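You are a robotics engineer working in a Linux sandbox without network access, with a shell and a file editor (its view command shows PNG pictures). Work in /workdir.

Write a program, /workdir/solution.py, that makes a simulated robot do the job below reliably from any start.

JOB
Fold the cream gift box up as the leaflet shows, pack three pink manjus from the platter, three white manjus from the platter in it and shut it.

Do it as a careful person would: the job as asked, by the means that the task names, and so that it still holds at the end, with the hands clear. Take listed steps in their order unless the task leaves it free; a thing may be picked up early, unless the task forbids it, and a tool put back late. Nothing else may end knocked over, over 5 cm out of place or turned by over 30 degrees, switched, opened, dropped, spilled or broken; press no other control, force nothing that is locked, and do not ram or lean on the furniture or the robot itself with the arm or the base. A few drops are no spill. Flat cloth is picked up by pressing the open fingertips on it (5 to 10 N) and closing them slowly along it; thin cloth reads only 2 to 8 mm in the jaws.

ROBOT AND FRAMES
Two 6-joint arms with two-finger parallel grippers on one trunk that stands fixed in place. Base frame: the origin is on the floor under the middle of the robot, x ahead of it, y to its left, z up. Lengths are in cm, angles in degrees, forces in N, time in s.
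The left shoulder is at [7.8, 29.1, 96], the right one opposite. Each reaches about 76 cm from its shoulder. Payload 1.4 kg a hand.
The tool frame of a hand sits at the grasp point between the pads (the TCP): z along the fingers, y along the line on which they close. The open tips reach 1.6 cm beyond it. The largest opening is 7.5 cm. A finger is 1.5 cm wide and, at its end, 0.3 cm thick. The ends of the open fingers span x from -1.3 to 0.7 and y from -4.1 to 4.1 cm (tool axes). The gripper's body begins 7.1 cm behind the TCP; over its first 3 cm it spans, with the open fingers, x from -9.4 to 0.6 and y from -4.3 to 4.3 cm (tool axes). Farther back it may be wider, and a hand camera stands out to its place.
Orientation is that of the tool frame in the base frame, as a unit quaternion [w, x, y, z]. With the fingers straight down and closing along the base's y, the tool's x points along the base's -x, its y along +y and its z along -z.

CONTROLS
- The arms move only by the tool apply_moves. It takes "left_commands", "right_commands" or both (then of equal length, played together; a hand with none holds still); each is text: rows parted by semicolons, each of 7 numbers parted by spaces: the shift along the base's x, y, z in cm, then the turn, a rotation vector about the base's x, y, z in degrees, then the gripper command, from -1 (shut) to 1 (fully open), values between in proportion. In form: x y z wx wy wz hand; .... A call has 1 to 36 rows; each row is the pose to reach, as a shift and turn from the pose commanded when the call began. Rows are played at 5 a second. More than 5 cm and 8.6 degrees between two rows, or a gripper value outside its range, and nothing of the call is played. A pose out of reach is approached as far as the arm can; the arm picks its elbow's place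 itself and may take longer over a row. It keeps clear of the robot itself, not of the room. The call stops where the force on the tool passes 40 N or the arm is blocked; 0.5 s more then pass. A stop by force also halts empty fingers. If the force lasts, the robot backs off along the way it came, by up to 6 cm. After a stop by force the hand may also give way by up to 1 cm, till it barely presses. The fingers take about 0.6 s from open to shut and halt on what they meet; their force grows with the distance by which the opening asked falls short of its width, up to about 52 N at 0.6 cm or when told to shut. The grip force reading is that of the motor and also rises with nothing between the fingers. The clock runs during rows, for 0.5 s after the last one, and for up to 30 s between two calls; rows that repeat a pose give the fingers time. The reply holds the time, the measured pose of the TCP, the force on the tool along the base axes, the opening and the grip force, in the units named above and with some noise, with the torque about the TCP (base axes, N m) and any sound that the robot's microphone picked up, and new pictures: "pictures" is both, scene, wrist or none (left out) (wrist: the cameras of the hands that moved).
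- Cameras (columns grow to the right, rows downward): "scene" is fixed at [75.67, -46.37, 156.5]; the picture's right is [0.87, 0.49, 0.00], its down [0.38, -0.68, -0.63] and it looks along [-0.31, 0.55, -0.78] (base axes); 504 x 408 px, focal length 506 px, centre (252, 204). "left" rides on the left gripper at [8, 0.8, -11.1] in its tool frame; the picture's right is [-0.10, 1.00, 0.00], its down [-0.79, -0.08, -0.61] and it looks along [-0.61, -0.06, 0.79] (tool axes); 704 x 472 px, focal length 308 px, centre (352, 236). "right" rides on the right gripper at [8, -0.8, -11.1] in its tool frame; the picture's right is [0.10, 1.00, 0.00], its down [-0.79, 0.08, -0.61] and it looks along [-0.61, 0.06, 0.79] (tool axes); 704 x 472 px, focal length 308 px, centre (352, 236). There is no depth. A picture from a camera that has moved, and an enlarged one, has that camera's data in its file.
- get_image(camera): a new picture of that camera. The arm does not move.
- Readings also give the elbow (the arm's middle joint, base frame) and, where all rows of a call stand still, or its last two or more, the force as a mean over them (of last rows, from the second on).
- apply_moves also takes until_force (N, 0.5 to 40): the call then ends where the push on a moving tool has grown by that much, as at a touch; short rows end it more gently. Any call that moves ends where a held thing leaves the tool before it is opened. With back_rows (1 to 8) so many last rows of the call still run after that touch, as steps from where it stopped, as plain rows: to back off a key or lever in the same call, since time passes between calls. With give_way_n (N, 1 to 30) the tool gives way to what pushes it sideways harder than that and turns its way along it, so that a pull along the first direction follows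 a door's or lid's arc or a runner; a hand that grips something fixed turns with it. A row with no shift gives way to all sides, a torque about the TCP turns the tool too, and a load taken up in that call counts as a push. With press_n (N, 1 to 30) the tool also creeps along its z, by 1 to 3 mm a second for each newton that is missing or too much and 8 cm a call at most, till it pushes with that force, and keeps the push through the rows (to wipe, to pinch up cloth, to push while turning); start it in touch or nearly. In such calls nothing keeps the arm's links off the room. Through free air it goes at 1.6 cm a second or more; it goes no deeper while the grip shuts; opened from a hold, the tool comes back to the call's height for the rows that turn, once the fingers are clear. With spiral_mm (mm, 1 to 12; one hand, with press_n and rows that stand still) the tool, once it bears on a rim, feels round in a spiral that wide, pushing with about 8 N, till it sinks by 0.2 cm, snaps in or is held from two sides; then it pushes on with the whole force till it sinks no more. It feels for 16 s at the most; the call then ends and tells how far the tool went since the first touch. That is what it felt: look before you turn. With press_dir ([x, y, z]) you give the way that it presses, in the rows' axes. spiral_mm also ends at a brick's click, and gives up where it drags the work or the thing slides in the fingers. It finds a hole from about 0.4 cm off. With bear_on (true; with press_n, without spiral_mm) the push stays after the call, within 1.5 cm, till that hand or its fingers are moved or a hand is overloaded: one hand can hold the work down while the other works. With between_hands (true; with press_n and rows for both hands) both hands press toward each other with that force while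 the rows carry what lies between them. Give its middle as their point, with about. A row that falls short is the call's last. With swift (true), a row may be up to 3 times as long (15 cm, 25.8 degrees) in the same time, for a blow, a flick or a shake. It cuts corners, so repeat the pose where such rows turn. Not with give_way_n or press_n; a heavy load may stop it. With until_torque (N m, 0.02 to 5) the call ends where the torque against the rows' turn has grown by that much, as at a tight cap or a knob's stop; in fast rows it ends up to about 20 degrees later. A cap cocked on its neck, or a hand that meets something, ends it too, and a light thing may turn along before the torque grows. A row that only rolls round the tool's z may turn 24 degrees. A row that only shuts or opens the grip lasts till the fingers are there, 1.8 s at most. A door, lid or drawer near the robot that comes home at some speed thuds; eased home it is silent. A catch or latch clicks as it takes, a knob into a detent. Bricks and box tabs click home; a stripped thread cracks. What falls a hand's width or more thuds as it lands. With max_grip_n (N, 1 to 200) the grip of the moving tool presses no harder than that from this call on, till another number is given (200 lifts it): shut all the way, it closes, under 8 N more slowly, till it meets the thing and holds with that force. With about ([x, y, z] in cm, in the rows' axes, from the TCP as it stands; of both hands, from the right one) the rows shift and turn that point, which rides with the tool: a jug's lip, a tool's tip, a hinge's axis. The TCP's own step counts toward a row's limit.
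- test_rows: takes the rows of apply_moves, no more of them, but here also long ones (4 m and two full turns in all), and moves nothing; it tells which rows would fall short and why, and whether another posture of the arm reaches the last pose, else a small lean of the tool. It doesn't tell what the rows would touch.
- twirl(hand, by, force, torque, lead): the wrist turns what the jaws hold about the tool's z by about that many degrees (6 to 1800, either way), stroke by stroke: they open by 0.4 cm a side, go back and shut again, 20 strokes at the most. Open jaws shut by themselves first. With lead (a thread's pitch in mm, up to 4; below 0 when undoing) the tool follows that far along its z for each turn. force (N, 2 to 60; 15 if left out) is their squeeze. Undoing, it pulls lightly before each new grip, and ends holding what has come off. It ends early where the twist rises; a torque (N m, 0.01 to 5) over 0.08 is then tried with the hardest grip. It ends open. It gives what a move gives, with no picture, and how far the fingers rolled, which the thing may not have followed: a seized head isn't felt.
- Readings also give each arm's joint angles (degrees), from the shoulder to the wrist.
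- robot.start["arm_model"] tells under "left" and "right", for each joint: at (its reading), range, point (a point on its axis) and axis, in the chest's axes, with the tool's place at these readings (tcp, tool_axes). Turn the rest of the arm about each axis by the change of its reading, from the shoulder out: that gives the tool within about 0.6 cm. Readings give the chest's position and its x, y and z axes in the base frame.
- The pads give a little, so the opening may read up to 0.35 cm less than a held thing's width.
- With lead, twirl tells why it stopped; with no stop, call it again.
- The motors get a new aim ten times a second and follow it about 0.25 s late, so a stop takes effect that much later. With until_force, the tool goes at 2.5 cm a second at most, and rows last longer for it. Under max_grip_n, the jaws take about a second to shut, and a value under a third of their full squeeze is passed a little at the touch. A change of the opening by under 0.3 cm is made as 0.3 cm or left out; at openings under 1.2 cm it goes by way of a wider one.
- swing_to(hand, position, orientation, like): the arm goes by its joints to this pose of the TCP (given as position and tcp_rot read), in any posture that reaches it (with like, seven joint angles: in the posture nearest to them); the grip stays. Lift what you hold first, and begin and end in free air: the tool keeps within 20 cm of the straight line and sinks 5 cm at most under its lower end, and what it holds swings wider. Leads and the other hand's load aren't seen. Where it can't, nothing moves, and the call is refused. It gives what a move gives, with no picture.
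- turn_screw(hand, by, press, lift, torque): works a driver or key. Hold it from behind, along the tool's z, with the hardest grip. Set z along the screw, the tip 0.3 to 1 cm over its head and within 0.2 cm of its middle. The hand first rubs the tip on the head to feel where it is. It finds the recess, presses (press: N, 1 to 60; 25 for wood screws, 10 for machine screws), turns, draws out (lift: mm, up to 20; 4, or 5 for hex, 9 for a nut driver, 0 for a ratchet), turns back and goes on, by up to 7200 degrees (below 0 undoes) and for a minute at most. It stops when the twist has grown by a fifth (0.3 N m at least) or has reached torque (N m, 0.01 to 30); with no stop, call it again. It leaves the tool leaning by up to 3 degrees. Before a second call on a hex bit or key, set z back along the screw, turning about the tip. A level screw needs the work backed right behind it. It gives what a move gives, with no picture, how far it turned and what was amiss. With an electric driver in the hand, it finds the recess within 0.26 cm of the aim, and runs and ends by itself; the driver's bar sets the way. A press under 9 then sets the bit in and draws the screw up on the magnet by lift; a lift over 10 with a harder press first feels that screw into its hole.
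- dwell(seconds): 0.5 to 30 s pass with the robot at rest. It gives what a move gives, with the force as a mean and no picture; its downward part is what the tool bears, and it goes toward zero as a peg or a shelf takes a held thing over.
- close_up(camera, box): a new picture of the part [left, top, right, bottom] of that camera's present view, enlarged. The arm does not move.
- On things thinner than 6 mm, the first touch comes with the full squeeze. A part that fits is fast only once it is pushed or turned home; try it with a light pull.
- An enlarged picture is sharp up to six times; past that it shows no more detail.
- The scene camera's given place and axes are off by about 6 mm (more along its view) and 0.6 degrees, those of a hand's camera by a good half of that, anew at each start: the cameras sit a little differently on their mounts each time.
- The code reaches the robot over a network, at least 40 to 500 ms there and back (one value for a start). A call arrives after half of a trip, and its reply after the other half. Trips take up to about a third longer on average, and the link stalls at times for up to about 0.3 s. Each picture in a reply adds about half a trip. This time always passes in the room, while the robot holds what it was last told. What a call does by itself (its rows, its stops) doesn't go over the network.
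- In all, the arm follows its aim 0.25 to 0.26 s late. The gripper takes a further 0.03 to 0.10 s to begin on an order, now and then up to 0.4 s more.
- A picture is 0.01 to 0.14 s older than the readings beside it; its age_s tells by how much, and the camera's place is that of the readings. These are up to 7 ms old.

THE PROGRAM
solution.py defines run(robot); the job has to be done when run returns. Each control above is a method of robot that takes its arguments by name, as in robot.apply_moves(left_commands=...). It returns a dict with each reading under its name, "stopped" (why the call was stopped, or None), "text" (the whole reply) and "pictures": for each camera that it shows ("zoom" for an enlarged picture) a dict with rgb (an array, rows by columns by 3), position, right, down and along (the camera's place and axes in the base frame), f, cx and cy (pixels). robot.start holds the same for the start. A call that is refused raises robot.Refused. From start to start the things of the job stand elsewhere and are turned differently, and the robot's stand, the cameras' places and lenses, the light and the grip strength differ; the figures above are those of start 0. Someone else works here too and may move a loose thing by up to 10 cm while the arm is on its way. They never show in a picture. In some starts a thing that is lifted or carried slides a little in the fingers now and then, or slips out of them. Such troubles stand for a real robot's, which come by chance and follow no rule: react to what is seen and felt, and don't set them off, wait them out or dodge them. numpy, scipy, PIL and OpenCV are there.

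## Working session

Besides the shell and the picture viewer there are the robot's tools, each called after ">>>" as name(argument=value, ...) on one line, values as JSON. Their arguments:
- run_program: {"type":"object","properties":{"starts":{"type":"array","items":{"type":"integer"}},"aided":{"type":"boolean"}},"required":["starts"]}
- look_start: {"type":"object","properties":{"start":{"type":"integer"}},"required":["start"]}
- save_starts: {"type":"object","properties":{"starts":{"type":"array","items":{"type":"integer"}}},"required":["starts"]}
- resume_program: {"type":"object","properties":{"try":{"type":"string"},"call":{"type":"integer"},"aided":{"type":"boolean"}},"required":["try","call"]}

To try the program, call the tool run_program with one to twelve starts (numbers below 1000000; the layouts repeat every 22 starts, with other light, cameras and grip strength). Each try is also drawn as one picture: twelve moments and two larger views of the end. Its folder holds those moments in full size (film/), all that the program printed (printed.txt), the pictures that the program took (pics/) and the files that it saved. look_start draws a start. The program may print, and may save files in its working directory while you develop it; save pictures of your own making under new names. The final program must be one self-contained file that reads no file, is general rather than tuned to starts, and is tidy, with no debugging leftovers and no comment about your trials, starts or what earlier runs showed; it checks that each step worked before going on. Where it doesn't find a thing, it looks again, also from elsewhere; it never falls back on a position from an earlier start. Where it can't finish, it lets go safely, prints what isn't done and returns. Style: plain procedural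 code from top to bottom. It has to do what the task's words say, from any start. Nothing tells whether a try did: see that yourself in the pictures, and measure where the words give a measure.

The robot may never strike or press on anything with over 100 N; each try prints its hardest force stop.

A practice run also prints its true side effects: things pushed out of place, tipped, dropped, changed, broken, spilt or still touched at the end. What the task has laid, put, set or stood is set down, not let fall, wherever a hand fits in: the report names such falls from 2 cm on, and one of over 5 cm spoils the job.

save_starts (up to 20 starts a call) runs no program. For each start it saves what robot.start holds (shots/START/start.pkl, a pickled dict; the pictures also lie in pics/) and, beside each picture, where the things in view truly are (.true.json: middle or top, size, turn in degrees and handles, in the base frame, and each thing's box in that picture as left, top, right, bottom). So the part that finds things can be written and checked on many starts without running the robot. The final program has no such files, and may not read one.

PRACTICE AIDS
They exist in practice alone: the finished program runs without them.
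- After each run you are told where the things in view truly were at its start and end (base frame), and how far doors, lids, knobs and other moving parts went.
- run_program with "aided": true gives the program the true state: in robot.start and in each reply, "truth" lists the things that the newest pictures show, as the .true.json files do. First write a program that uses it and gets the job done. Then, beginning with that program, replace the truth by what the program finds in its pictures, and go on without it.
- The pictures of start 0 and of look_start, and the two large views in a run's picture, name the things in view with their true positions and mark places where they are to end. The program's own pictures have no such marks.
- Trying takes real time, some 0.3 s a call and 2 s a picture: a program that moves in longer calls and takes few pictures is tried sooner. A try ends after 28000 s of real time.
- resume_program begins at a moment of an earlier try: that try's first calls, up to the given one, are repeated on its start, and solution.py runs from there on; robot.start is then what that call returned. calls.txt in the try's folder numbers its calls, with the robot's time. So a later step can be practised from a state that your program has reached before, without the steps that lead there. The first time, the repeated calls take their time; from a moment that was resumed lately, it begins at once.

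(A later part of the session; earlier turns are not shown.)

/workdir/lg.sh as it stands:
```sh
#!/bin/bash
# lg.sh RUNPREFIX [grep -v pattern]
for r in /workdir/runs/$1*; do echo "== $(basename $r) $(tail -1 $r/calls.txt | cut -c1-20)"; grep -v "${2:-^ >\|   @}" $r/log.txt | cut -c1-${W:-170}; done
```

>>> run_program(starts=[0,1,2,4,6,9,13,20], aided=true)

```text
start 0: the program ran to its end; ended at 1048 s after 381 calls; force stops 0; side effects: none; picture: runs/073_start0/film.png
truly, at the start (base frame, cm): cream gift box middle [40.8, 15.8, 72.1], turned -46.0 degrees; pink manju middle [63.1, 0.9, 74.2], turned -45.0 degrees; cream gift box inside top [40.9, 16.0, 72.3], turned -46.0 degrees; pink manju middle [57.6, -4.6, 74.2], turned -45.0 degrees; pink manju middle [52.1, -10.1, 74.2], turned -45.0 degrees; white manju middle [57.8, -15.8, 74.2], turned -45.0 degrees; white manju middle [63.3, -10.2, 74.2], turned -45.0 degrees; white manju middle [68.8, -4.7, 74.2], turned -45.0 degrees; cream gift box left front ear middle [24.6, 17.9, 72.1], turned to -0.0 degrees (shut 90.0, open 0.0); cream gift box front wall middle [33.4, 8.8, 72.1], turned to -0.0 degrees (shut 90.0, open 0.0); cream gift box wall top middle [31.3, 6.8, 72.1], turned to -0.0 degrees (shut 90.0, open 0.0); cream gift box left side middle [32.0, 25.0, 72.1], turned to 0.0 degrees (shut 90.0, open 0.0); cream gift box inner wall middle [29.3, 4.8, 72.1], turned to -0.0 degrees (shut 90.0, open 0.0); cream gift box right front ear middle [42.2, -0.4, 72.1], turned to -0.0 degrees (shut 90.0, open 0.0); cream gift box left back ear middle [39.3, 32.1, 72.1], turned to 0.0 degrees (shut 90.0, open 0.0); cream gift box back wall middle [48.2, 22.9, 72.1], turned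 to -0.0 degrees (shut 90.0, open 0.0)
truly, at the end (base frame, cm): cream gift box middle [47.7, -2.1, 74.6], turned -18.0 degrees; pink manju middle [63.1, 0.9, 74.2], turned -45.0 degrees; cream gift box inside top [47.8, -1.9, 74.7], turned -18.0 degrees; pink manju middle [57.9, -5.4, 74.2], turned -46.0 degrees; pink manju middle [52.1, -10.1, 74.2], turned -45.0 degrees; white manju middle [57.8, -15.8, 74.2], turned -45.0 degrees; white manju middle [63.3, -10.2, 74.2], turned -45.0 degrees; white manju middle [68.8, -4.7, 74.2], turned -45.0 degrees; cream gift box left lid wing middle [43.0, 20.6, 72.6], turned to 1.4 degrees (shut 90.0, open 0.0); cream gift box lid flap middle [56.7, 25.5, 74.6], turned to 0.1 degrees (shut 90.0, open 0.0); cream gift box wall top middle [43.6, -13.2, 79.2], turned to 28.0 degrees (shut 90.0, open 0.0); cream gift box inner wall middle [43.9, -11.4, 81.2], turned to 74.6 degrees (shut 90.0, open 0.0); cream gift box lid middle [53.9, 16.7, 73.9], turned to 4.4 degrees (shut 90.0, open 0.0); cream gift box front wall middle [44.4, -11.1, 77.4], turned to 27.0 degrees (shut 90.0, open 0.0); cream gift box left back ear middle [42.6, 7.3, 75.4], turned to 96.0 degrees (shut 90.0, open 0.0); cream gift box left front ear middle [37.9, -6.4, 77.9], turned to 81.9 degrees (shut 90.0, open 0.0)
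truly, parts that move: cream gift box left front ear turns from 90 (shut) to 0 (open) degrees: -0 at the start, -9.9 to 143.9 on the way, 81.9 at the end; cream gift box front wall turns from 90 (shut) to 0 (open) degrees: -0 at the start, -2.7 to 90.8 on the way, 27 at the end; cream gift box wall top turns from 90 (shut) to 0 (open) degrees: -0 at the start, -4.5 to 60.7 on the way, 28 at the end; cream gift box left side turns from 90 (shut) to 0 (open) degrees: 0 at the start, 0 to 139.4 on the way, 82.7 at the end; cream gift box inner wall turns from 90 (shut) to 0 (open) degrees: -0 at the start, -0 to 126.3 on the way, 74.6 at the end; cream gift box right front ear turns from 90 (shut) to 0 (open) degrees: -0 at the start, -20.8 to 150.7 on the way, 82 at the end; cream gift box left back ear turns from 90 (shut) to 0 (open) degrees: 0 at the start, -9.9 to 163.4 on the way, 96 at the end; cream gift box back wall turns from 90 (shut) to 0 (open) degrees: -0 at the start, -0.6 to 14.8 on the way, 9.8 at the end
Stopped: the box is not to be seen. Not done: fold the tray; fold the back wall, the wings and the flap; pack the pink manjus; pack the white manjus; shut the box.

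start 1: the program ran to its end; ended at 729 s after 221 calls; force stops 0; side effects: none; picture: runs/073_start1/film.png
truly, at the start (base frame, cm): cream gift box middle [37.8, 17.5, 72.1], turned -50.0 degrees; pink manju middle [48.6, -6.6, 74.2], turned -45.0 degrees; cream gift box inside top [38.0, 17.6, 72.3], turned -50.0 degrees; pink manju middle [54.1, -1.1, 74.2], turned -45.0 degrees; pink manju middle [59.6, 4.5, 74.2], turned -45.0 degrees; white manju middle [54.2, -12.2, 74.2], turned -45.0 degrees; white manju middle [65.3, -1.2, 74.2], turned -45.0 degrees; white manju middle [59.8, -6.7, 74.2], turned -45.0 degrees; cream gift box front wall middle [30.0, 10.9, 72.1], turned to -0.0 degrees (shut 90.0, open 0.0); cream gift box wall top middle [27.8, 9.1, 72.1], turned to -0.0 degrees (shut 90.0, open 0.0); cream gift box left front ear middle [21.8, 20.6, 72.1], turned to -0.0 degrees (shut 90.0, open 0.0); cream gift box inner wall middle [25.6, 7.2, 72.1], turned to -0.0 degrees (shut 90.0, open 0.0); cream gift box left side middle [29.6, 27.2, 72.1], turned to 0.0 degrees (shut 90.0, open 0.0); cream gift box right front ear middle [38.2, 1.2, 72.1], turned to -0.0 degrees (shut 90.0, open 0.0); cream gift box back wall middle [45.7, 24.1, 72.1], turned to -0.0 degrees (shut 90.0, open 0.0); cream gift box right side middle [46.0, 7.8, 72.1], turned to 0.0 degrees (shut 90.0, open 0.0)
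truly, at the end (base frame, cm): cream gift box middle [42.7, 12.2, 72.2], turned -46.0 degrees; pink manju middle [48.6, -6.6, 74.2], turned -45.0 degrees; cream gift box inside top [42.8, 12.3, 72.3], turned -46.0 degrees; pink manju middle [54.1, -1.1, 74.2], turned -45.0 degrees; pink manju middle [59.6, 4.5, 74.2], turned -45.0 degrees; white manju middle [54.2, -12.2, 74.2], turned -45.0 degrees; white manju middle [65.3, -1.2, 74.2], turned -45.0 degrees; white manju middle [59.8, -6.7, 74.2], turned -45.0 degrees; cream gift box left back ear middle [42.5, 27.0, 74.6], turned to -1.1 degrees (shut 90.0, open 0.0); cream gift box left lid wing middle [49.1, 34.7, 72.2], turned to 0.1 degrees (shut 90.0, open 0.0); cream gift box left side middle [35.2, 19.9, 74.7], turned to 77.1 degrees (shut 90.0, open 0.0); cream gift box left front ear middle [32.1, 12.9, 75.3], turned to 94.2 degrees (shut 90.0, open 0.0); cream gift box back wall middle [50.0, 19.3, 72.2], turned to 0.0 degrees (shut 90.0, open 0.0); cream gift box lid middle [57.0, 26.1, 72.2], turned to -0.0 degrees (shut 90.0, open 0.0); gift box leaflet middle [67.5, 46.3, 85.3], turned -45.0 degrees; cream gift box lid flap middle [63.6, 32.5, 72.2], turned to 0.0 degrees (shut 90.0, open 0.0)
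truly, parts that move: cream gift box front wall turns from 90 (shut) to 0 (open) degrees: -0 at the start, -0 to 1 on the way, 0.6 at the end; cream gift box wall top turns from 90 (shut) to 0 (open) degrees: -0 at the start, -0 to 1.1 on the way, 0.2 at the end; cream gift box left front ear turns from 90 (shut) to 0 (open) degrees: -0 at the start, -11.7 to 158.7 on the way, 94.2 at the end; cream gift box inner wall turns from 90 (shut) to 0 (open) degrees: -0 at the start, -0 to 1.4 on the way, 1.3 at the end; cream gift box left side turns from 90 (shut) to 0 (open) degrees: 0 at the start, 0 to 140.2 on the way, 77.1 at the end; cream gift box right front ear turns from 90 (shut) to 0 (open) degrees: -0 at the start, -12.5 to 1.3 on the way, -0.7 at the end; cream gift box back wall turns from 90 (shut) to 0 (open) degrees: -0 at the start, -0.5 to -0 on the way, 0 at the end; cream gift box right side turns from 90 (shut) to 0 (open) degrees: 0 at the start, 0 to 140.6 on the way, 83.1 at the end
Stopped: could not fold the right front ear. Not done: fold the tray; fold the back wall, the wings and the flap; pack the pink manjus; pack the white manjus; shut the box.

start 2: the program ran to its end; ended at 1041 s after 403 calls; force stops 0; side effects: none; picture: runs/073_start2/film.png
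truly, at the start (base frame, cm): cream gift box middle [43.3, 12.2, 72.1], turned -40.0 degrees; pink manju middle [55.7, -13.6, 74.2], turned -45.0 degrees; cream gift box inside top [43.4, 12.4, 72.3], turned -40.0 degrees; pink manju middle [61.2, -8.1, 74.2], turned -45.0 degrees; pink manju middle [66.7, -2.6, 74.2], turned -45.0 degrees; white manju middle [72.3, -8.3, 74.2], turned -45.0 degrees; white manju middle [61.3, -19.3, 74.2], turned -45.0 degrees; white manju middle [66.8, -13.8, 74.2], turned -45.0 degrees; cream gift box left front ear middle [27.0, 12.5, 72.1], turned to -0.0 degrees (shut 90.0, open 0.0); cream gift box wall top middle [34.9, 2.2, 72.1], turned to -0.0 degrees (shut 90.0, open 0.0); cream gift box inner wall middle [33.1, 0.0, 72.1], turned to -0.0 degrees (shut 90.0, open 0.0); cream gift box front wall middle [36.8, 4.4, 72.1], turned to -0.0 degrees (shut 90.0, open 0.0); cream gift box left side middle [33.6, 20.4, 72.1], turned to 0.0 degrees (shut 90.0, open 0.0); cream gift box right front ear middle [46.5, -3.8, 72.1], turned to -0.0 degrees (shut 90.0, open 0.0); cream gift box left back ear middle [40.1, 28.2, 72.1], turned to 0.0 degrees (shut 90.0, open 0.0); cream gift box back wall middle [49.9, 20.1, 72.1], turned to -0.0 degrees (shut 90.0, open 0.0)
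truly, at the end (base frame, cm): cream gift box middle [44.0, 12.1, 72.2], turned -45.0 degrees; pink manju middle [55.7, -13.6, 74.2], turned -45.0 degrees; cream gift box inside top [44.1, 12.2, 72.3], turned -45.0 degrees; pink manju middle [61.2, -8.1, 74.2], turned -45.0 degrees; pink manju middle [66.7, -2.6, 74.2], turned -45.0 degrees; white manju middle [72.3, -8.3, 74.2], turned -45.0 degrees; white manju middle [61.3, -19.3, 74.2], turned -45.0 degrees; white manju middle [66.8, -13.8, 74.2], turned -45.0 degrees; cream gift box left lid wing middle [50.3, 34.6, 72.2], turned to 0.1 degrees (shut 90.0, open 0.0); cream gift box left back ear middle [43.6, 22.5, 75.1], turned to 96.9 degrees (shut 90.0, open 0.0); cream gift box left side middle [36.6, 19.6, 74.7], turned to 81.9 degrees (shut 90.0, open 0.0); cream gift box back wall middle [51.3, 19.3, 72.2], turned to 0.0 degrees (shut 90.0, open 0.0); cream gift box lid middle [58.2, 26.1, 72.2], turned to -0.1 degrees (shut 90.0, open 0.0); cream gift box lid flap middle [64.8, 32.5, 72.2], turned to 0.0 degrees (shut 90.0, open 0.0); cream gift box inner wall middle [37.2, 5.4, 78.7], turned to 76.2 degrees (shut 90.0, open 0.0)
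truly, parts that move: cream gift box left front ear turns from 90 (shut) to 0 (open) degrees: -0 at the start, -6.8 to 157.2 on the way, 91.2 at the end; cream gift box wall top turns from 90 (shut) to 0 (open) degrees: -0 at the start, -4.1 to 16.3 on the way, 1.2 at the end; cream gift box inner wall turns from 90 (shut) to 0 (open) degrees: -0 at the start, -0 to 127.9 on the way, 76.2 at the end; cream gift box front wall turns from 90 (shut) to 0 (open) degrees: -0 at the start, -0 to 91.3 on the way, 52.5 at the end; cream gift box left side turns from 90 (shut) to 0 (open) degrees: 0 at the start, 0 to 137.9 on the way, 81.9 at the end; cream gift box right front ear turns from 90 (shut) to 0 (open) degrees: -0 at the start, -11.1 to 150.1 on the way, 88 at the end; cream gift box left back ear turns from 90 (shut) to 0 (open) degrees: 0 at the start, -6.8 to 163.9 on the way, 96.9 at the end; cream gift box back wall turns from 90 (shut) to 0 (open) degrees: -0 at the start, -0.4 to 0.3 on the way, 0 at the end
Stopped: could not lock the front wall. Not done: fold the tray; fold the back wall, the wings and the flap; pack the pink manjus; pack the white manjus; shut the box.

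start 4: the program ran to its end; ended at 1026 s after 409 calls; force stops 0; side effects: none; picture: runs/073_start4/film.png
truly, at the start (base frame, cm): cream gift box middle [34.5, 21.4, 72.1], turned -49.0 degrees; pink manju middle [54.1, -1.1, 74.2], turned -45.0 degrees; cream gift box inside top [34.6, 21.6, 72.3], turned -49.0 degrees; pink manju middle [59.6, 4.5, 74.2], turned -45.0 degrees; pink manju middle [48.6, -6.6, 74.2], turned -45.0 degrees; white manju middle [59.8, -6.7, 74.2], turned -45.0 degrees; white manju middle [54.2, -12.2, 74.2], turned -45.0 degrees; white manju middle [65.3, -1.2, 74.2], turned -45.0 degrees; cream gift box inner wall middle [22.4, 11.1, 72.1], turned to -0.0 degrees (shut 90.0, open 0.0); cream gift box wall top middle [24.6, 12.9, 72.1], turned to -0.0 degrees (shut 90.0, open 0.0); cream gift box front wall middle [26.7, 14.8, 72.1], turned to -0.0 degrees (shut 90.0, open 0.0); cream gift box right front ear middle [35.0, 5.1, 72.1], turned to -0.0 degrees (shut 90.0, open 0.0); cream gift box left front ear middle [18.5, 24.4, 72.1], turned to -0.0 degrees (shut 90.0, open 0.0); cream gift box right side middle [42.8, 11.8, 72.1], turned to 0.0 degrees (shut 90.0, open 0.0); cream gift box left side middle [26.2, 31.1, 72.1], turned to 0.0 degrees (shut 90.0, open 0.0); platter middle [56.9, -3.9, 72.4], turned -45.0 degrees
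truly, at the end (base frame, cm): cream gift box middle [43.5, 12.3, 72.1], turned -45.0 degrees; pink manju middle [54.1, -1.1, 74.2], turned -45.0 degrees; cream gift box inside top [43.7, 12.4, 72.3], turned -45.0 degrees; pink manju middle [59.6, 4.5, 74.2], turned -45.0 degrees; pink manju middle [48.6, -6.6, 74.2], turned -45.0 degrees; white manju middle [59.8, -6.7, 74.2], turned -45.0 degrees; white manju middle [54.2, -12.2, 74.2], turned -45.0 degrees; white manju middle [65.3, -1.2, 74.2], turned -45.0 degrees; cream gift box left lid wing middle [49.7, 34.8, 72.2], turned to 0.0 degrees (shut 90.0, open 0.0); cream gift box left back ear middle [43.1, 22.6, 75.0], turned to 97.1 degrees (shut 90.0, open 0.0); cream gift box left side middle [36.2, 19.7, 74.7], turned to 83.3 degrees (shut 90.0, open 0.0); cream gift box back wall middle [50.8, 19.5, 72.2], turned to 0.0 degrees (shut 90.0, open 0.0); cream gift box lid middle [57.7, 26.3, 72.2], turned to -0.0 degrees (shut 90.0, open 0.0); gift box leaflet middle [69.6, 45.6, 85.3], turned -45.0 degrees; cream gift box lid flap middle [64.2, 32.9, 72.2], turned to 0.0 degrees (shut 90.0, open 0.0); cream gift box inner wall middle [37.1, 5.9, 78.3], turned to 75.4 degrees (shut 90.0, open 0.0)
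truly, parts that move: cream gift box inner wall turns from 90 (shut) to 0 (open) degrees: -0 at the start, -0 to 127.1 on the way, 75.4 at the end; cream gift box wall top turns from 90 (shut) to 0 (open) degrees: -0 at the start, -3.9 to 60.6 on the way, 14.7 at the end; cream gift box front wall turns from 90 (shut) to 0 (open) degrees: -0 at the start, -0.2 to 90.9 on the way, 52.3 at the end; cream gift box right front ear turns from 90 (shut) to 0 (open) degrees: -0 at the start, -10.5 to 149.5 on the way, 88.3 at the end; cream gift box left front ear turns from 90 (shut) to 0 (open) degrees: -0 at the start, -11.9 to 151 on the way, 89 at the end; cream gift box right side turns from 90 (shut) to 0 (open) degrees: 0 at the start, 0 to 139.7 on the way, 82.8 at the end; cream gift box left side turns from 90 (shut) to 0 (open) degrees: 0 at the start, 0 to 140.3 on the way, 83.3 at the end; cream gift box left back ear turns from 90 (shut) to 0 (open) degrees: 0 at the start, -11.8 to 164.4 on the way, 97.1 at the end
Stopped: could not lock the front wall. Not done: fold the tray; fold the back wall, the wings and the flap; pack the pink manjus; pack the white manjus; shut the box.

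start 6: the program ran to its end; ended at 150 s after 92 calls; force stops 0; side effects: none; picture: runs/073_start6/film.png
truly, at the start (base frame, cm): cream gift box middle [32.2, 23.3, 72.1], turned -54.0 degrees; pink manju middle [45.0, -3.0, 74.2], turned -45.0 degrees; cream gift box inside top [32.3, 23.4, 72.3], turned -54.0 degrees; pink manju middle [56.1, 8.0, 74.2], turned -45.0 degrees; pink manju middle [50.6, 2.5, 74.2], turned -45.0 degrees; white manju middle [50.7, -8.7, 74.2], turned -45.0 degrees; white manju middle [56.2, -3.2, 74.2], turned -45.0 degrees; white manju middle [61.7, 2.3, 74.2], turned -45.0 degrees; cream gift box front wall middle [23.9, 17.3, 72.1], turned to -0.0 degrees (shut 90.0, open 0.0); cream gift box wall top middle [21.5, 15.6, 72.1], turned to -0.0 degrees (shut 90.0, open 0.0); cream gift box right front ear middle [31.3, 7.0, 72.1], turned to -0.0 degrees (shut 90.0, open 0.0); cream gift box right side middle [39.6, 13.0, 72.1], turned to 0.0 degrees (shut 90.0, open 0.0); cream gift box inner wall middle [19.2, 14.0, 72.1], turned to -0.0 degrees (shut 90.0, open 0.0); cream gift box back wall middle [40.5, 29.3, 72.1], turned to -0.0 degrees (shut 90.0, open 0.0); cream gift box left front ear middle [16.4, 27.6, 72.1], turned to -0.0 degrees (shut 90.0, open 0.0); cream gift box left side middle [24.7, 33.6, 72.1], turned to 0.0 degrees (shut 90.0, open 0.0)
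truly, at the end (base frame, cm): cream gift box middle [34.2, 16.2, 72.2], turned -47.0 degrees; pink manju middle [45.0, -3.0, 74.2], turned -45.0 degrees; cream gift box inside top [34.3, 16.3, 72.3], turned -47.0 degrees; pink manju middle [56.1, 8.0, 74.2], turned -45.0 degrees; pink manju middle [50.6, 2.5, 74.2], turned -45.0 degrees; white manju middle [50.7, -8.7, 74.2], turned -45.0 degrees; white manju middle [56.2, -3.2, 74.2], turned -45.0 degrees; white manju middle [61.7, 2.3, 74.2], turned -45.0 degrees; cream gift box left back ear middle [33.0, 32.4, 72.2], turned to 0.0 degrees (shut 90.0, open 0.0); cream gift box left lid wing middle [41.1, 38.5, 72.2], turned to 0.0 degrees (shut 90.0, open 0.0); cream gift box left side middle [25.5, 25.6, 72.2], turned to 0.0 degrees (shut 90.0, open 0.0); cream gift box lid middle [48.8, 29.7, 72.1], turned to -0.0 degrees (shut 90.0, open 0.0); cream gift box back wall middle [41.7, 23.1, 72.2], turned to -0.0 degrees (shut 90.0, open 0.0); cream gift box lid flap middle [55.6, 36.0, 72.1], turned to 0.0 degrees (shut 90.0, open 0.0); cream gift box left front ear middle [18.0, 18.6, 72.2], turned to 0.0 degrees (shut 90.0, open 0.0); gift box leaflet middle [66.4, 48.5, 85.3], turned -44.0 degrees
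truly, parts that move: cream gift box front wall turns from 90 (shut) to 0 (open) degrees: -0 at the start, -0 to -0 on the way, 0 at the end; cream gift box wall top turns from 90 (shut) to 0 (open) degrees: -0 at the start, -0 to -0 on the way, 0 at the end; cream gift box right front ear turns from 90 (shut) to 0 (open) degrees: -0 at the start, -0 to -0 on the way, 0 at the end; cream gift box right side turns from 90 (shut) to 0 (open) degrees: 0 at the start, 0 to 0 on the way, 0 at the end; cream gift box inner wall turns from 90 (shut) to 0 (open) degrees: -0 at the start, -0 to -0 on the way, 0 at the end; cream gift box back wall turns from 90 (shut) to 0 (open) degrees: -0 at the start, -0 to -0 on the way, -0 at the end; cream gift box left front ear turns from 90 (shut) to 0 (open) degrees: -0 at the start, -0 to -0 on the way, 0 at the end; cream gift box left side turns from 90 (shut) to 0 (open) degrees: 0 at the start, 0 to 0 on the way, 0 at the end
Stopped: could not move the box. Not done: fold the tray; fold the back wall, the wings and the flap; pack the pink manjus; pack the white manjus; shut the box.

start 9: the program ran to its end; ended at 1083 s after 398 calls; force stops 1, the hardest at 40 N; side effects: none; picture: runs/073_start9/film.png
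truly, at the start (base frame, cm): cream gift box middle [37.3, 16.7, 72.1], turned -44.0 degrees; pink manju middle [48.6, -6.6, 74.2], turned -45.0 degrees; cream gift box inside top [37.4, 16.8, 72.3], turned -44.0 degrees; pink manju middle [59.6, 4.5, 74.2], turned -45.0 degrees; pink manju middle [54.1, -1.1, 74.2], turned -45.0 degrees; white manju middle [59.8, -6.7, 74.2], turned -45.0 degrees; white manju middle [65.3, -1.2, 74.2], turned -45.0 degrees; white manju middle [54.2, -12.2, 74.2], turned -45.0 degrees; cream gift box left front ear middle [21.0, 18.1, 72.1], turned to -0.0 degrees (shut 90.0, open 0.0); cream gift box front wall middle [30.2, 9.3, 72.1], turned to -0.0 degrees (shut 90.0, open 0.0); cream gift box left side middle [28.1, 25.5, 72.1], turned to 0.0 degrees (shut 90.0, open 0.0); cream gift box wall top middle [28.2, 7.2, 72.1], turned to -0.0 degrees (shut 90.0, open 0.0); cream gift box inner wall middle [26.2, 5.2, 72.1], turned to -0.0 degrees (shut 90.0, open 0.0); cream gift box left back ear middle [35.2, 32.8, 72.1], turned to 0.0 degrees (shut 90.0, open 0.0); cream gift box back wall middle [44.4, 24.0, 72.1], turned to -0.0 degrees (shut 90.0, open 0.0); cream gift box right front ear middle [39.3, 0.5, 72.1], turned to -0.0 degrees (shut 90.0, open 0.0)
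truly, at the end (base frame, cm): cream gift box middle [42.5, 11.8, 72.2], turned -46.0 degrees; pink manju middle [48.6, -6.6, 74.2], turned -45.0 degrees; cream gift box inside top [42.6, 11.9, 72.3], turned -46.0 degrees; pink manju middle [59.6, 4.5, 74.2], turned -45.0 degrees; pink manju middle [54.1, -1.1, 74.2], turned -45.0 degrees; white manju middle [59.8, -6.7, 74.2], turned -45.0 degrees; white manju middle [65.3, -1.2, 74.2], turned -45.0 degrees; white manju middle [54.2, -12.2, 74.2], turned -45.0 degrees; cream gift box left lid wing middle [48.8, 34.2, 72.2], turned to 0.1 degrees (shut 90.0, open 0.0); cream gift box left back ear middle [42.0, 22.1, 75.1], turned to 99.8 degrees (shut 90.0, open 0.0); cream gift box left side middle [35.1, 19.3, 74.7], turned to 82.2 degrees (shut 90.0, open 0.0); cream gift box lid middle [56.7, 25.7, 72.2], turned to -0.0 degrees (shut 90.0, open 0.0); cream gift box back wall middle [49.8, 18.9, 72.2], turned to 0.0 degrees (shut 90.0, open 0.0); gift box leaflet middle [69.1, 47.2, 85.3], turned -46.0 degrees; cream gift box lid flap middle [63.4, 32.1, 72.1], turned to 0.0 degrees (shut 90.0, open 0.0)
truly, parts that move: cream gift box left front ear turns from 90 (shut) to 0 (open) degrees: -0 at the start, -8 to 155.8 on the way, 85 at the end; cream gift box front wall turns from 90 (shut) to 0 (open) degrees: -0 at the start, -0.9 to 90.6 on the way, 41.9 at the end; cream gift box left side turns from 90 (shut) to 0 (open) degrees: 0 at the start, 0 to 138.5 on the way, 82.2 at the end; cream gift box wall top turns from 90 (shut) to 0 (open) degrees: -0 at the start, -0.7 to 60.7 on the way, 34 at the end; cream gift box inner wall turns from 90 (shut) to 0 (open) degrees: -0 at the start, -0.3 to 126.8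 on the way, 73.6 at the end; cream gift box left back ear turns from 90 (shut) to 0 (open) degrees: 0 at the start, -8 to 168.4 on the way, 99.8 at the end; cream gift box back wall turns from 90 (shut) to 0 (open) degrees: -0 at the start, -0.3 to 0.1 on the way, 0 at the end; cream gift box right front ear turns from 90 (shut) to 0 (open) degrees: -0 at the start, -12 to 148.6 on the way, 84.8 at the end
Stopped: could not lock the front wall. Not done: fold the tray; fold the back wall, the wings and the flap; pack the pink manjus; pack the white manjus; shut the box.

start 13: the program ran to its end; ended at 846 s after 316 calls; force stops 1, the hardest at 83 N; side effects: manju platter was pushed out of place; picture: runs/073_start13/film.png
truly, at the start (base frame, cm): cream gift box middle [38.2, 16.0, 72.1], turned -45.0 degrees; pink manju middle [59.6, 4.5, 74.2], turned -45.0 degrees; cream gift box inside top [38.3, 16.1, 72.3], turned -45.0 degrees; pink manju middle [54.1, -1.1, 74.2], turned -45.0 degrees; pink manju middle [48.6, -6.6, 74.2], turned -45.0 degrees; white manju middle [59.8, -6.7, 74.2], turned -45.0 degrees; white manju middle [54.2, -12.2, 74.2], turned -45.0 degrees; white manju middle [65.3, -1.2, 74.2], turned -45.0 degrees; cream gift box left front ear middle [22.0, 17.9, 72.1], turned to -0.0 degrees (shut 90.0, open 0.0); cream gift box right front ear middle [39.8, -0.2, 72.1], turned to -0.0 degrees (shut 90.0, open 0.0); cream gift box front wall middle [30.9, 8.8, 72.1], turned to -0.0 degrees (shut 90.0, open 0.0); cream gift box wall top middle [28.9, 6.8, 72.1], turned to -0.0 degrees (shut 90.0, open 0.0); cream gift box inner wall middle [26.9, 4.8, 72.1], turned to -0.0 degrees (shut 90.0, open 0.0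); cream gift box left side middle [29.3, 25.1, 72.1], turned to 0.0 degrees (shut 90.0, open 0.0); cream gift box left back ear middle [36.5, 32.2, 72.1], turned to 0.0 degrees (shut 90.0, open 0.0); cream gift box right side middle [47.1, 7.0, 72.1], turned to 0.0 degrees (shut 90.0, open 0.0)
truly, at the end (base frame, cm): cream gift box middle [45.9, -6.8, 75.1], turned -25.0 degrees; pink manju middle [63.2, -2.9, 74.2], turned -63.0 degrees; cream gift box inside top [46.0, -6.6, 75.3], turned -25.0 degrees; pink manju middle [56.2, -8.9, 74.2], turned -69.0 degrees; pink manju middle [49.3, -9.8, 74.2], turned -65.0 degrees; white manju middle [59.8, -13.6, 74.2], turned -64.0 degrees; white manju middle [52.8, -17.0, 74.2], turned -64.0 degrees; white manju middle [66.8, -10.0, 74.2], turned -63.0 degrees; cream gift box wall top middle [40.6, -17.0, 80.1], turned to 26.2 degrees (shut 90.0, open 0.0); cream gift box inner wall middle [41.1, -15.3, 82.0], turned to 71.8 degrees (shut 90.0, open 0.0); cream gift box front wall middle [41.6, -15.3, 78.1], turned to 32.1 degrees (shut 90.0, open 0.0); cream gift box right front ear middle [49.3, -16.4, 80.1], turned to 79.1 degrees (shut 90.0, open 0.0); cream gift box left lid wing middle [44.0, 16.2, 72.4], turned to 1.2 degrees (shut 90.0, open 0.0); cream gift box lid flap middle [58.3, 19.5, 73.8], turned to 0.6 degrees (shut 90.0, open 0.0)
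truly, parts that move: cream gift box left front ear turns from 90 (shut) to 0 (open) degrees: -0 at the start, -10.1 to 154.9 on the way, 78.5 at the end; cream gift box right front ear turns from 90 (shut) to 0 (open) degrees: -0 at the start, -11.9 to 152.7 on the way, 79.1 at the end; cream gift box front wall turns from 90 (shut) to 0 (open) degrees: -0 at the start, -2.2 to 90.7 on the way, 32.1 at the end; cream gift box wall top turns from 90 (shut) to 0 (open) degrees: -0 at the start, -0 to 60.5 on the way, 26.2 at the end; cream gift box inner wall turns from 90 (shut) to 0 (open) degrees: -0 at the start, -0 to 127.1 on the way, 71.8 at the end; cream gift box left side turns from 90 (shut) to 0 (open) degrees: 0 at the start, 0 to 139.5 on the way, 66.4 at the end; cream gift box left back ear turns from 90 (shut) to 0 (open) degrees: 0 at the start, -10.1 to 162.4 on the way, 46.3 at the end; cream gift box right side turns from 90 (shut) to 0 (open) degrees: 0 at the start, 0 to 140.3 on the way, 82.8 at the end
Stopped: the box is not to be seen. Not done: fold the tray; fold the back wall, the wings and the flap; pack the pink manjus; pack the white manjus; shut the box.

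start 20: the program ran to its end; ended at 185 s after 96 calls; force stops 0; side effects: none; picture: runs/073_start20/film.png
truly, at the start (base frame, cm): cream gift box middle [35.5, 28.2, 72.1], turned -33.0 degrees; pink manju middle [54.1, 6.0, 74.2], turned -45.0 degrees; cream gift box inside top [35.6, 28.4, 72.3], turned -33.0 degrees; pink manju middle [59.6, 11.5, 74.2], turned -45.0 degrees; pink manju middle [48.6, 0.5, 74.2], turned -45.0 degrees; white manju middle [59.8, 0.4, 74.2], turned -45.0 degrees; white manju middle [65.3, 5.9, 74.2], turned -45.0 degrees; white manju middle [54.2, -5.2, 74.2], turned -45.0 degrees; cream gift box front wall middle [30.0, 19.6, 72.1], turned to -0.0 degrees (shut 90.0, open 0.0); cream gift box wall top middle [28.4, 17.2, 72.1], turned to -0.0 degrees (shut 90.0, open 0.0); cream gift box inner wall middle [26.9, 14.8, 72.1], turned to -0.0 degrees (shut 90.0, open 0.0); cream gift box left front ear middle [19.3, 26.4, 72.1], turned to -0.0 degrees (shut 90.0, open 0.0); cream gift box right front ear middle [40.7, 12.7, 72.1], turned to -0.0 degrees (shut 90.0, open 0.0); cream gift box left side middle [24.8, 35.1, 72.1], turned to 0.0 degrees (shut 90.0, open 0.0); cream gift box right side middle [46.2, 21.4, 72.1], turned to 0.0 degrees (shut 90.0, open 0.0); cream gift box back wall middle [41.0, 36.8, 72.1], turned to -0.0 degrees (shut 90.0, open 0.0)
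truly, at the end (base frame, cm): cream gift box middle [35.5, 16.2, 72.2], turned -33.0 degrees; pink manju middle [54.1, 6.0, 74.2], turned -45.0 degrees; cream gift box inside top [35.6, 16.3, 72.3], turned -33.0 degrees; pink manju middle [59.6, 11.5, 74.2], turned -45.0 degrees; pink manju middle [48.6, 0.5, 74.2], turned -45.0 degrees; white manju middle [59.8, 0.4, 74.2], turned -45.0 degrees; white manju middle [65.3, 5.9, 74.2], turned -45.0 degrees; white manju middle [54.2, -5.2, 74.2], turned -45.0 degrees; cream gift box left lid wing middle [36.7, 39.5, 72.2], turned to 0.0 degrees (shut 90.0, open 0.0); cream gift box left back ear middle [30.4, 31.6, 72.2], turned to 0.0 degrees (shut 90.0, open 0.0); cream gift box lid middle [46.3, 32.9, 72.1], turned to 0.0 degrees (shut 90.0, open 0.0); cream gift box lid flap middle [51.3, 40.7, 72.1], turned to 0.0 degrees (shut 90.0, open 0.0); cream gift box left side middle [24.8, 23.1, 72.2], turned to 0.0 degrees (shut 90.0, open 0.0); cream gift box back wall middle [41.1, 24.8, 72.2], turned to -0.0 degrees (shut 90.0, open 0.0); cream gift box left front ear middle [19.3, 14.5, 72.2], turned to 0.1 degrees (shut 90.0, open 0.0); cream gift box right lid wing middle [56.3, 26.9, 72.2], turned to 0.0 degrees (shut 90.0, open 0.0)
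truly, parts that move: cream gift box front wall turns from 90 (shut) to 0 (open) degrees: -0 at the start, -0 to -0 on the way, 0 at the end; cream gift box wall top turns from 90 (shut) to 0 (open) degrees: -0 at the start, -0 to -0 on the way, 0 at the end; cream gift box inner wall turns from 90 (shut) to 0 (open) degrees: -0 at the start, -0 to -0 on the way, 0 at the end; cream gift box left front ear turns from 90 (shut) to 0 (open) degrees: -0 at the start, -0 to 0.1 on the way, 0.1 at the end; cream gift box right front ear turns from 90 (shut) to 0 (open) degrees: -0 at the start, -0 to 0.1 on the way, 0.1 at the end; cream gift box left side turns from 90 (shut) to 0 (open) degrees: 0 at the start, 0 to 0 on the way, 0 at the end; cream gift box right side turns from 90 (shut) to 0 (open) degrees: 0 at the start, 0 to 0 on the way, 0 at the end; cream gift box back wall turns from 90 (shut) to 0 (open) degrees: -0 at the start, -0.1 to -0 on the way, -0 at the end
Stopped: could not move the box. Not done: fold the tray; fold the back wall, the wings and the flap; pack the pink manjus; pack the white manjus; shut the box.
```

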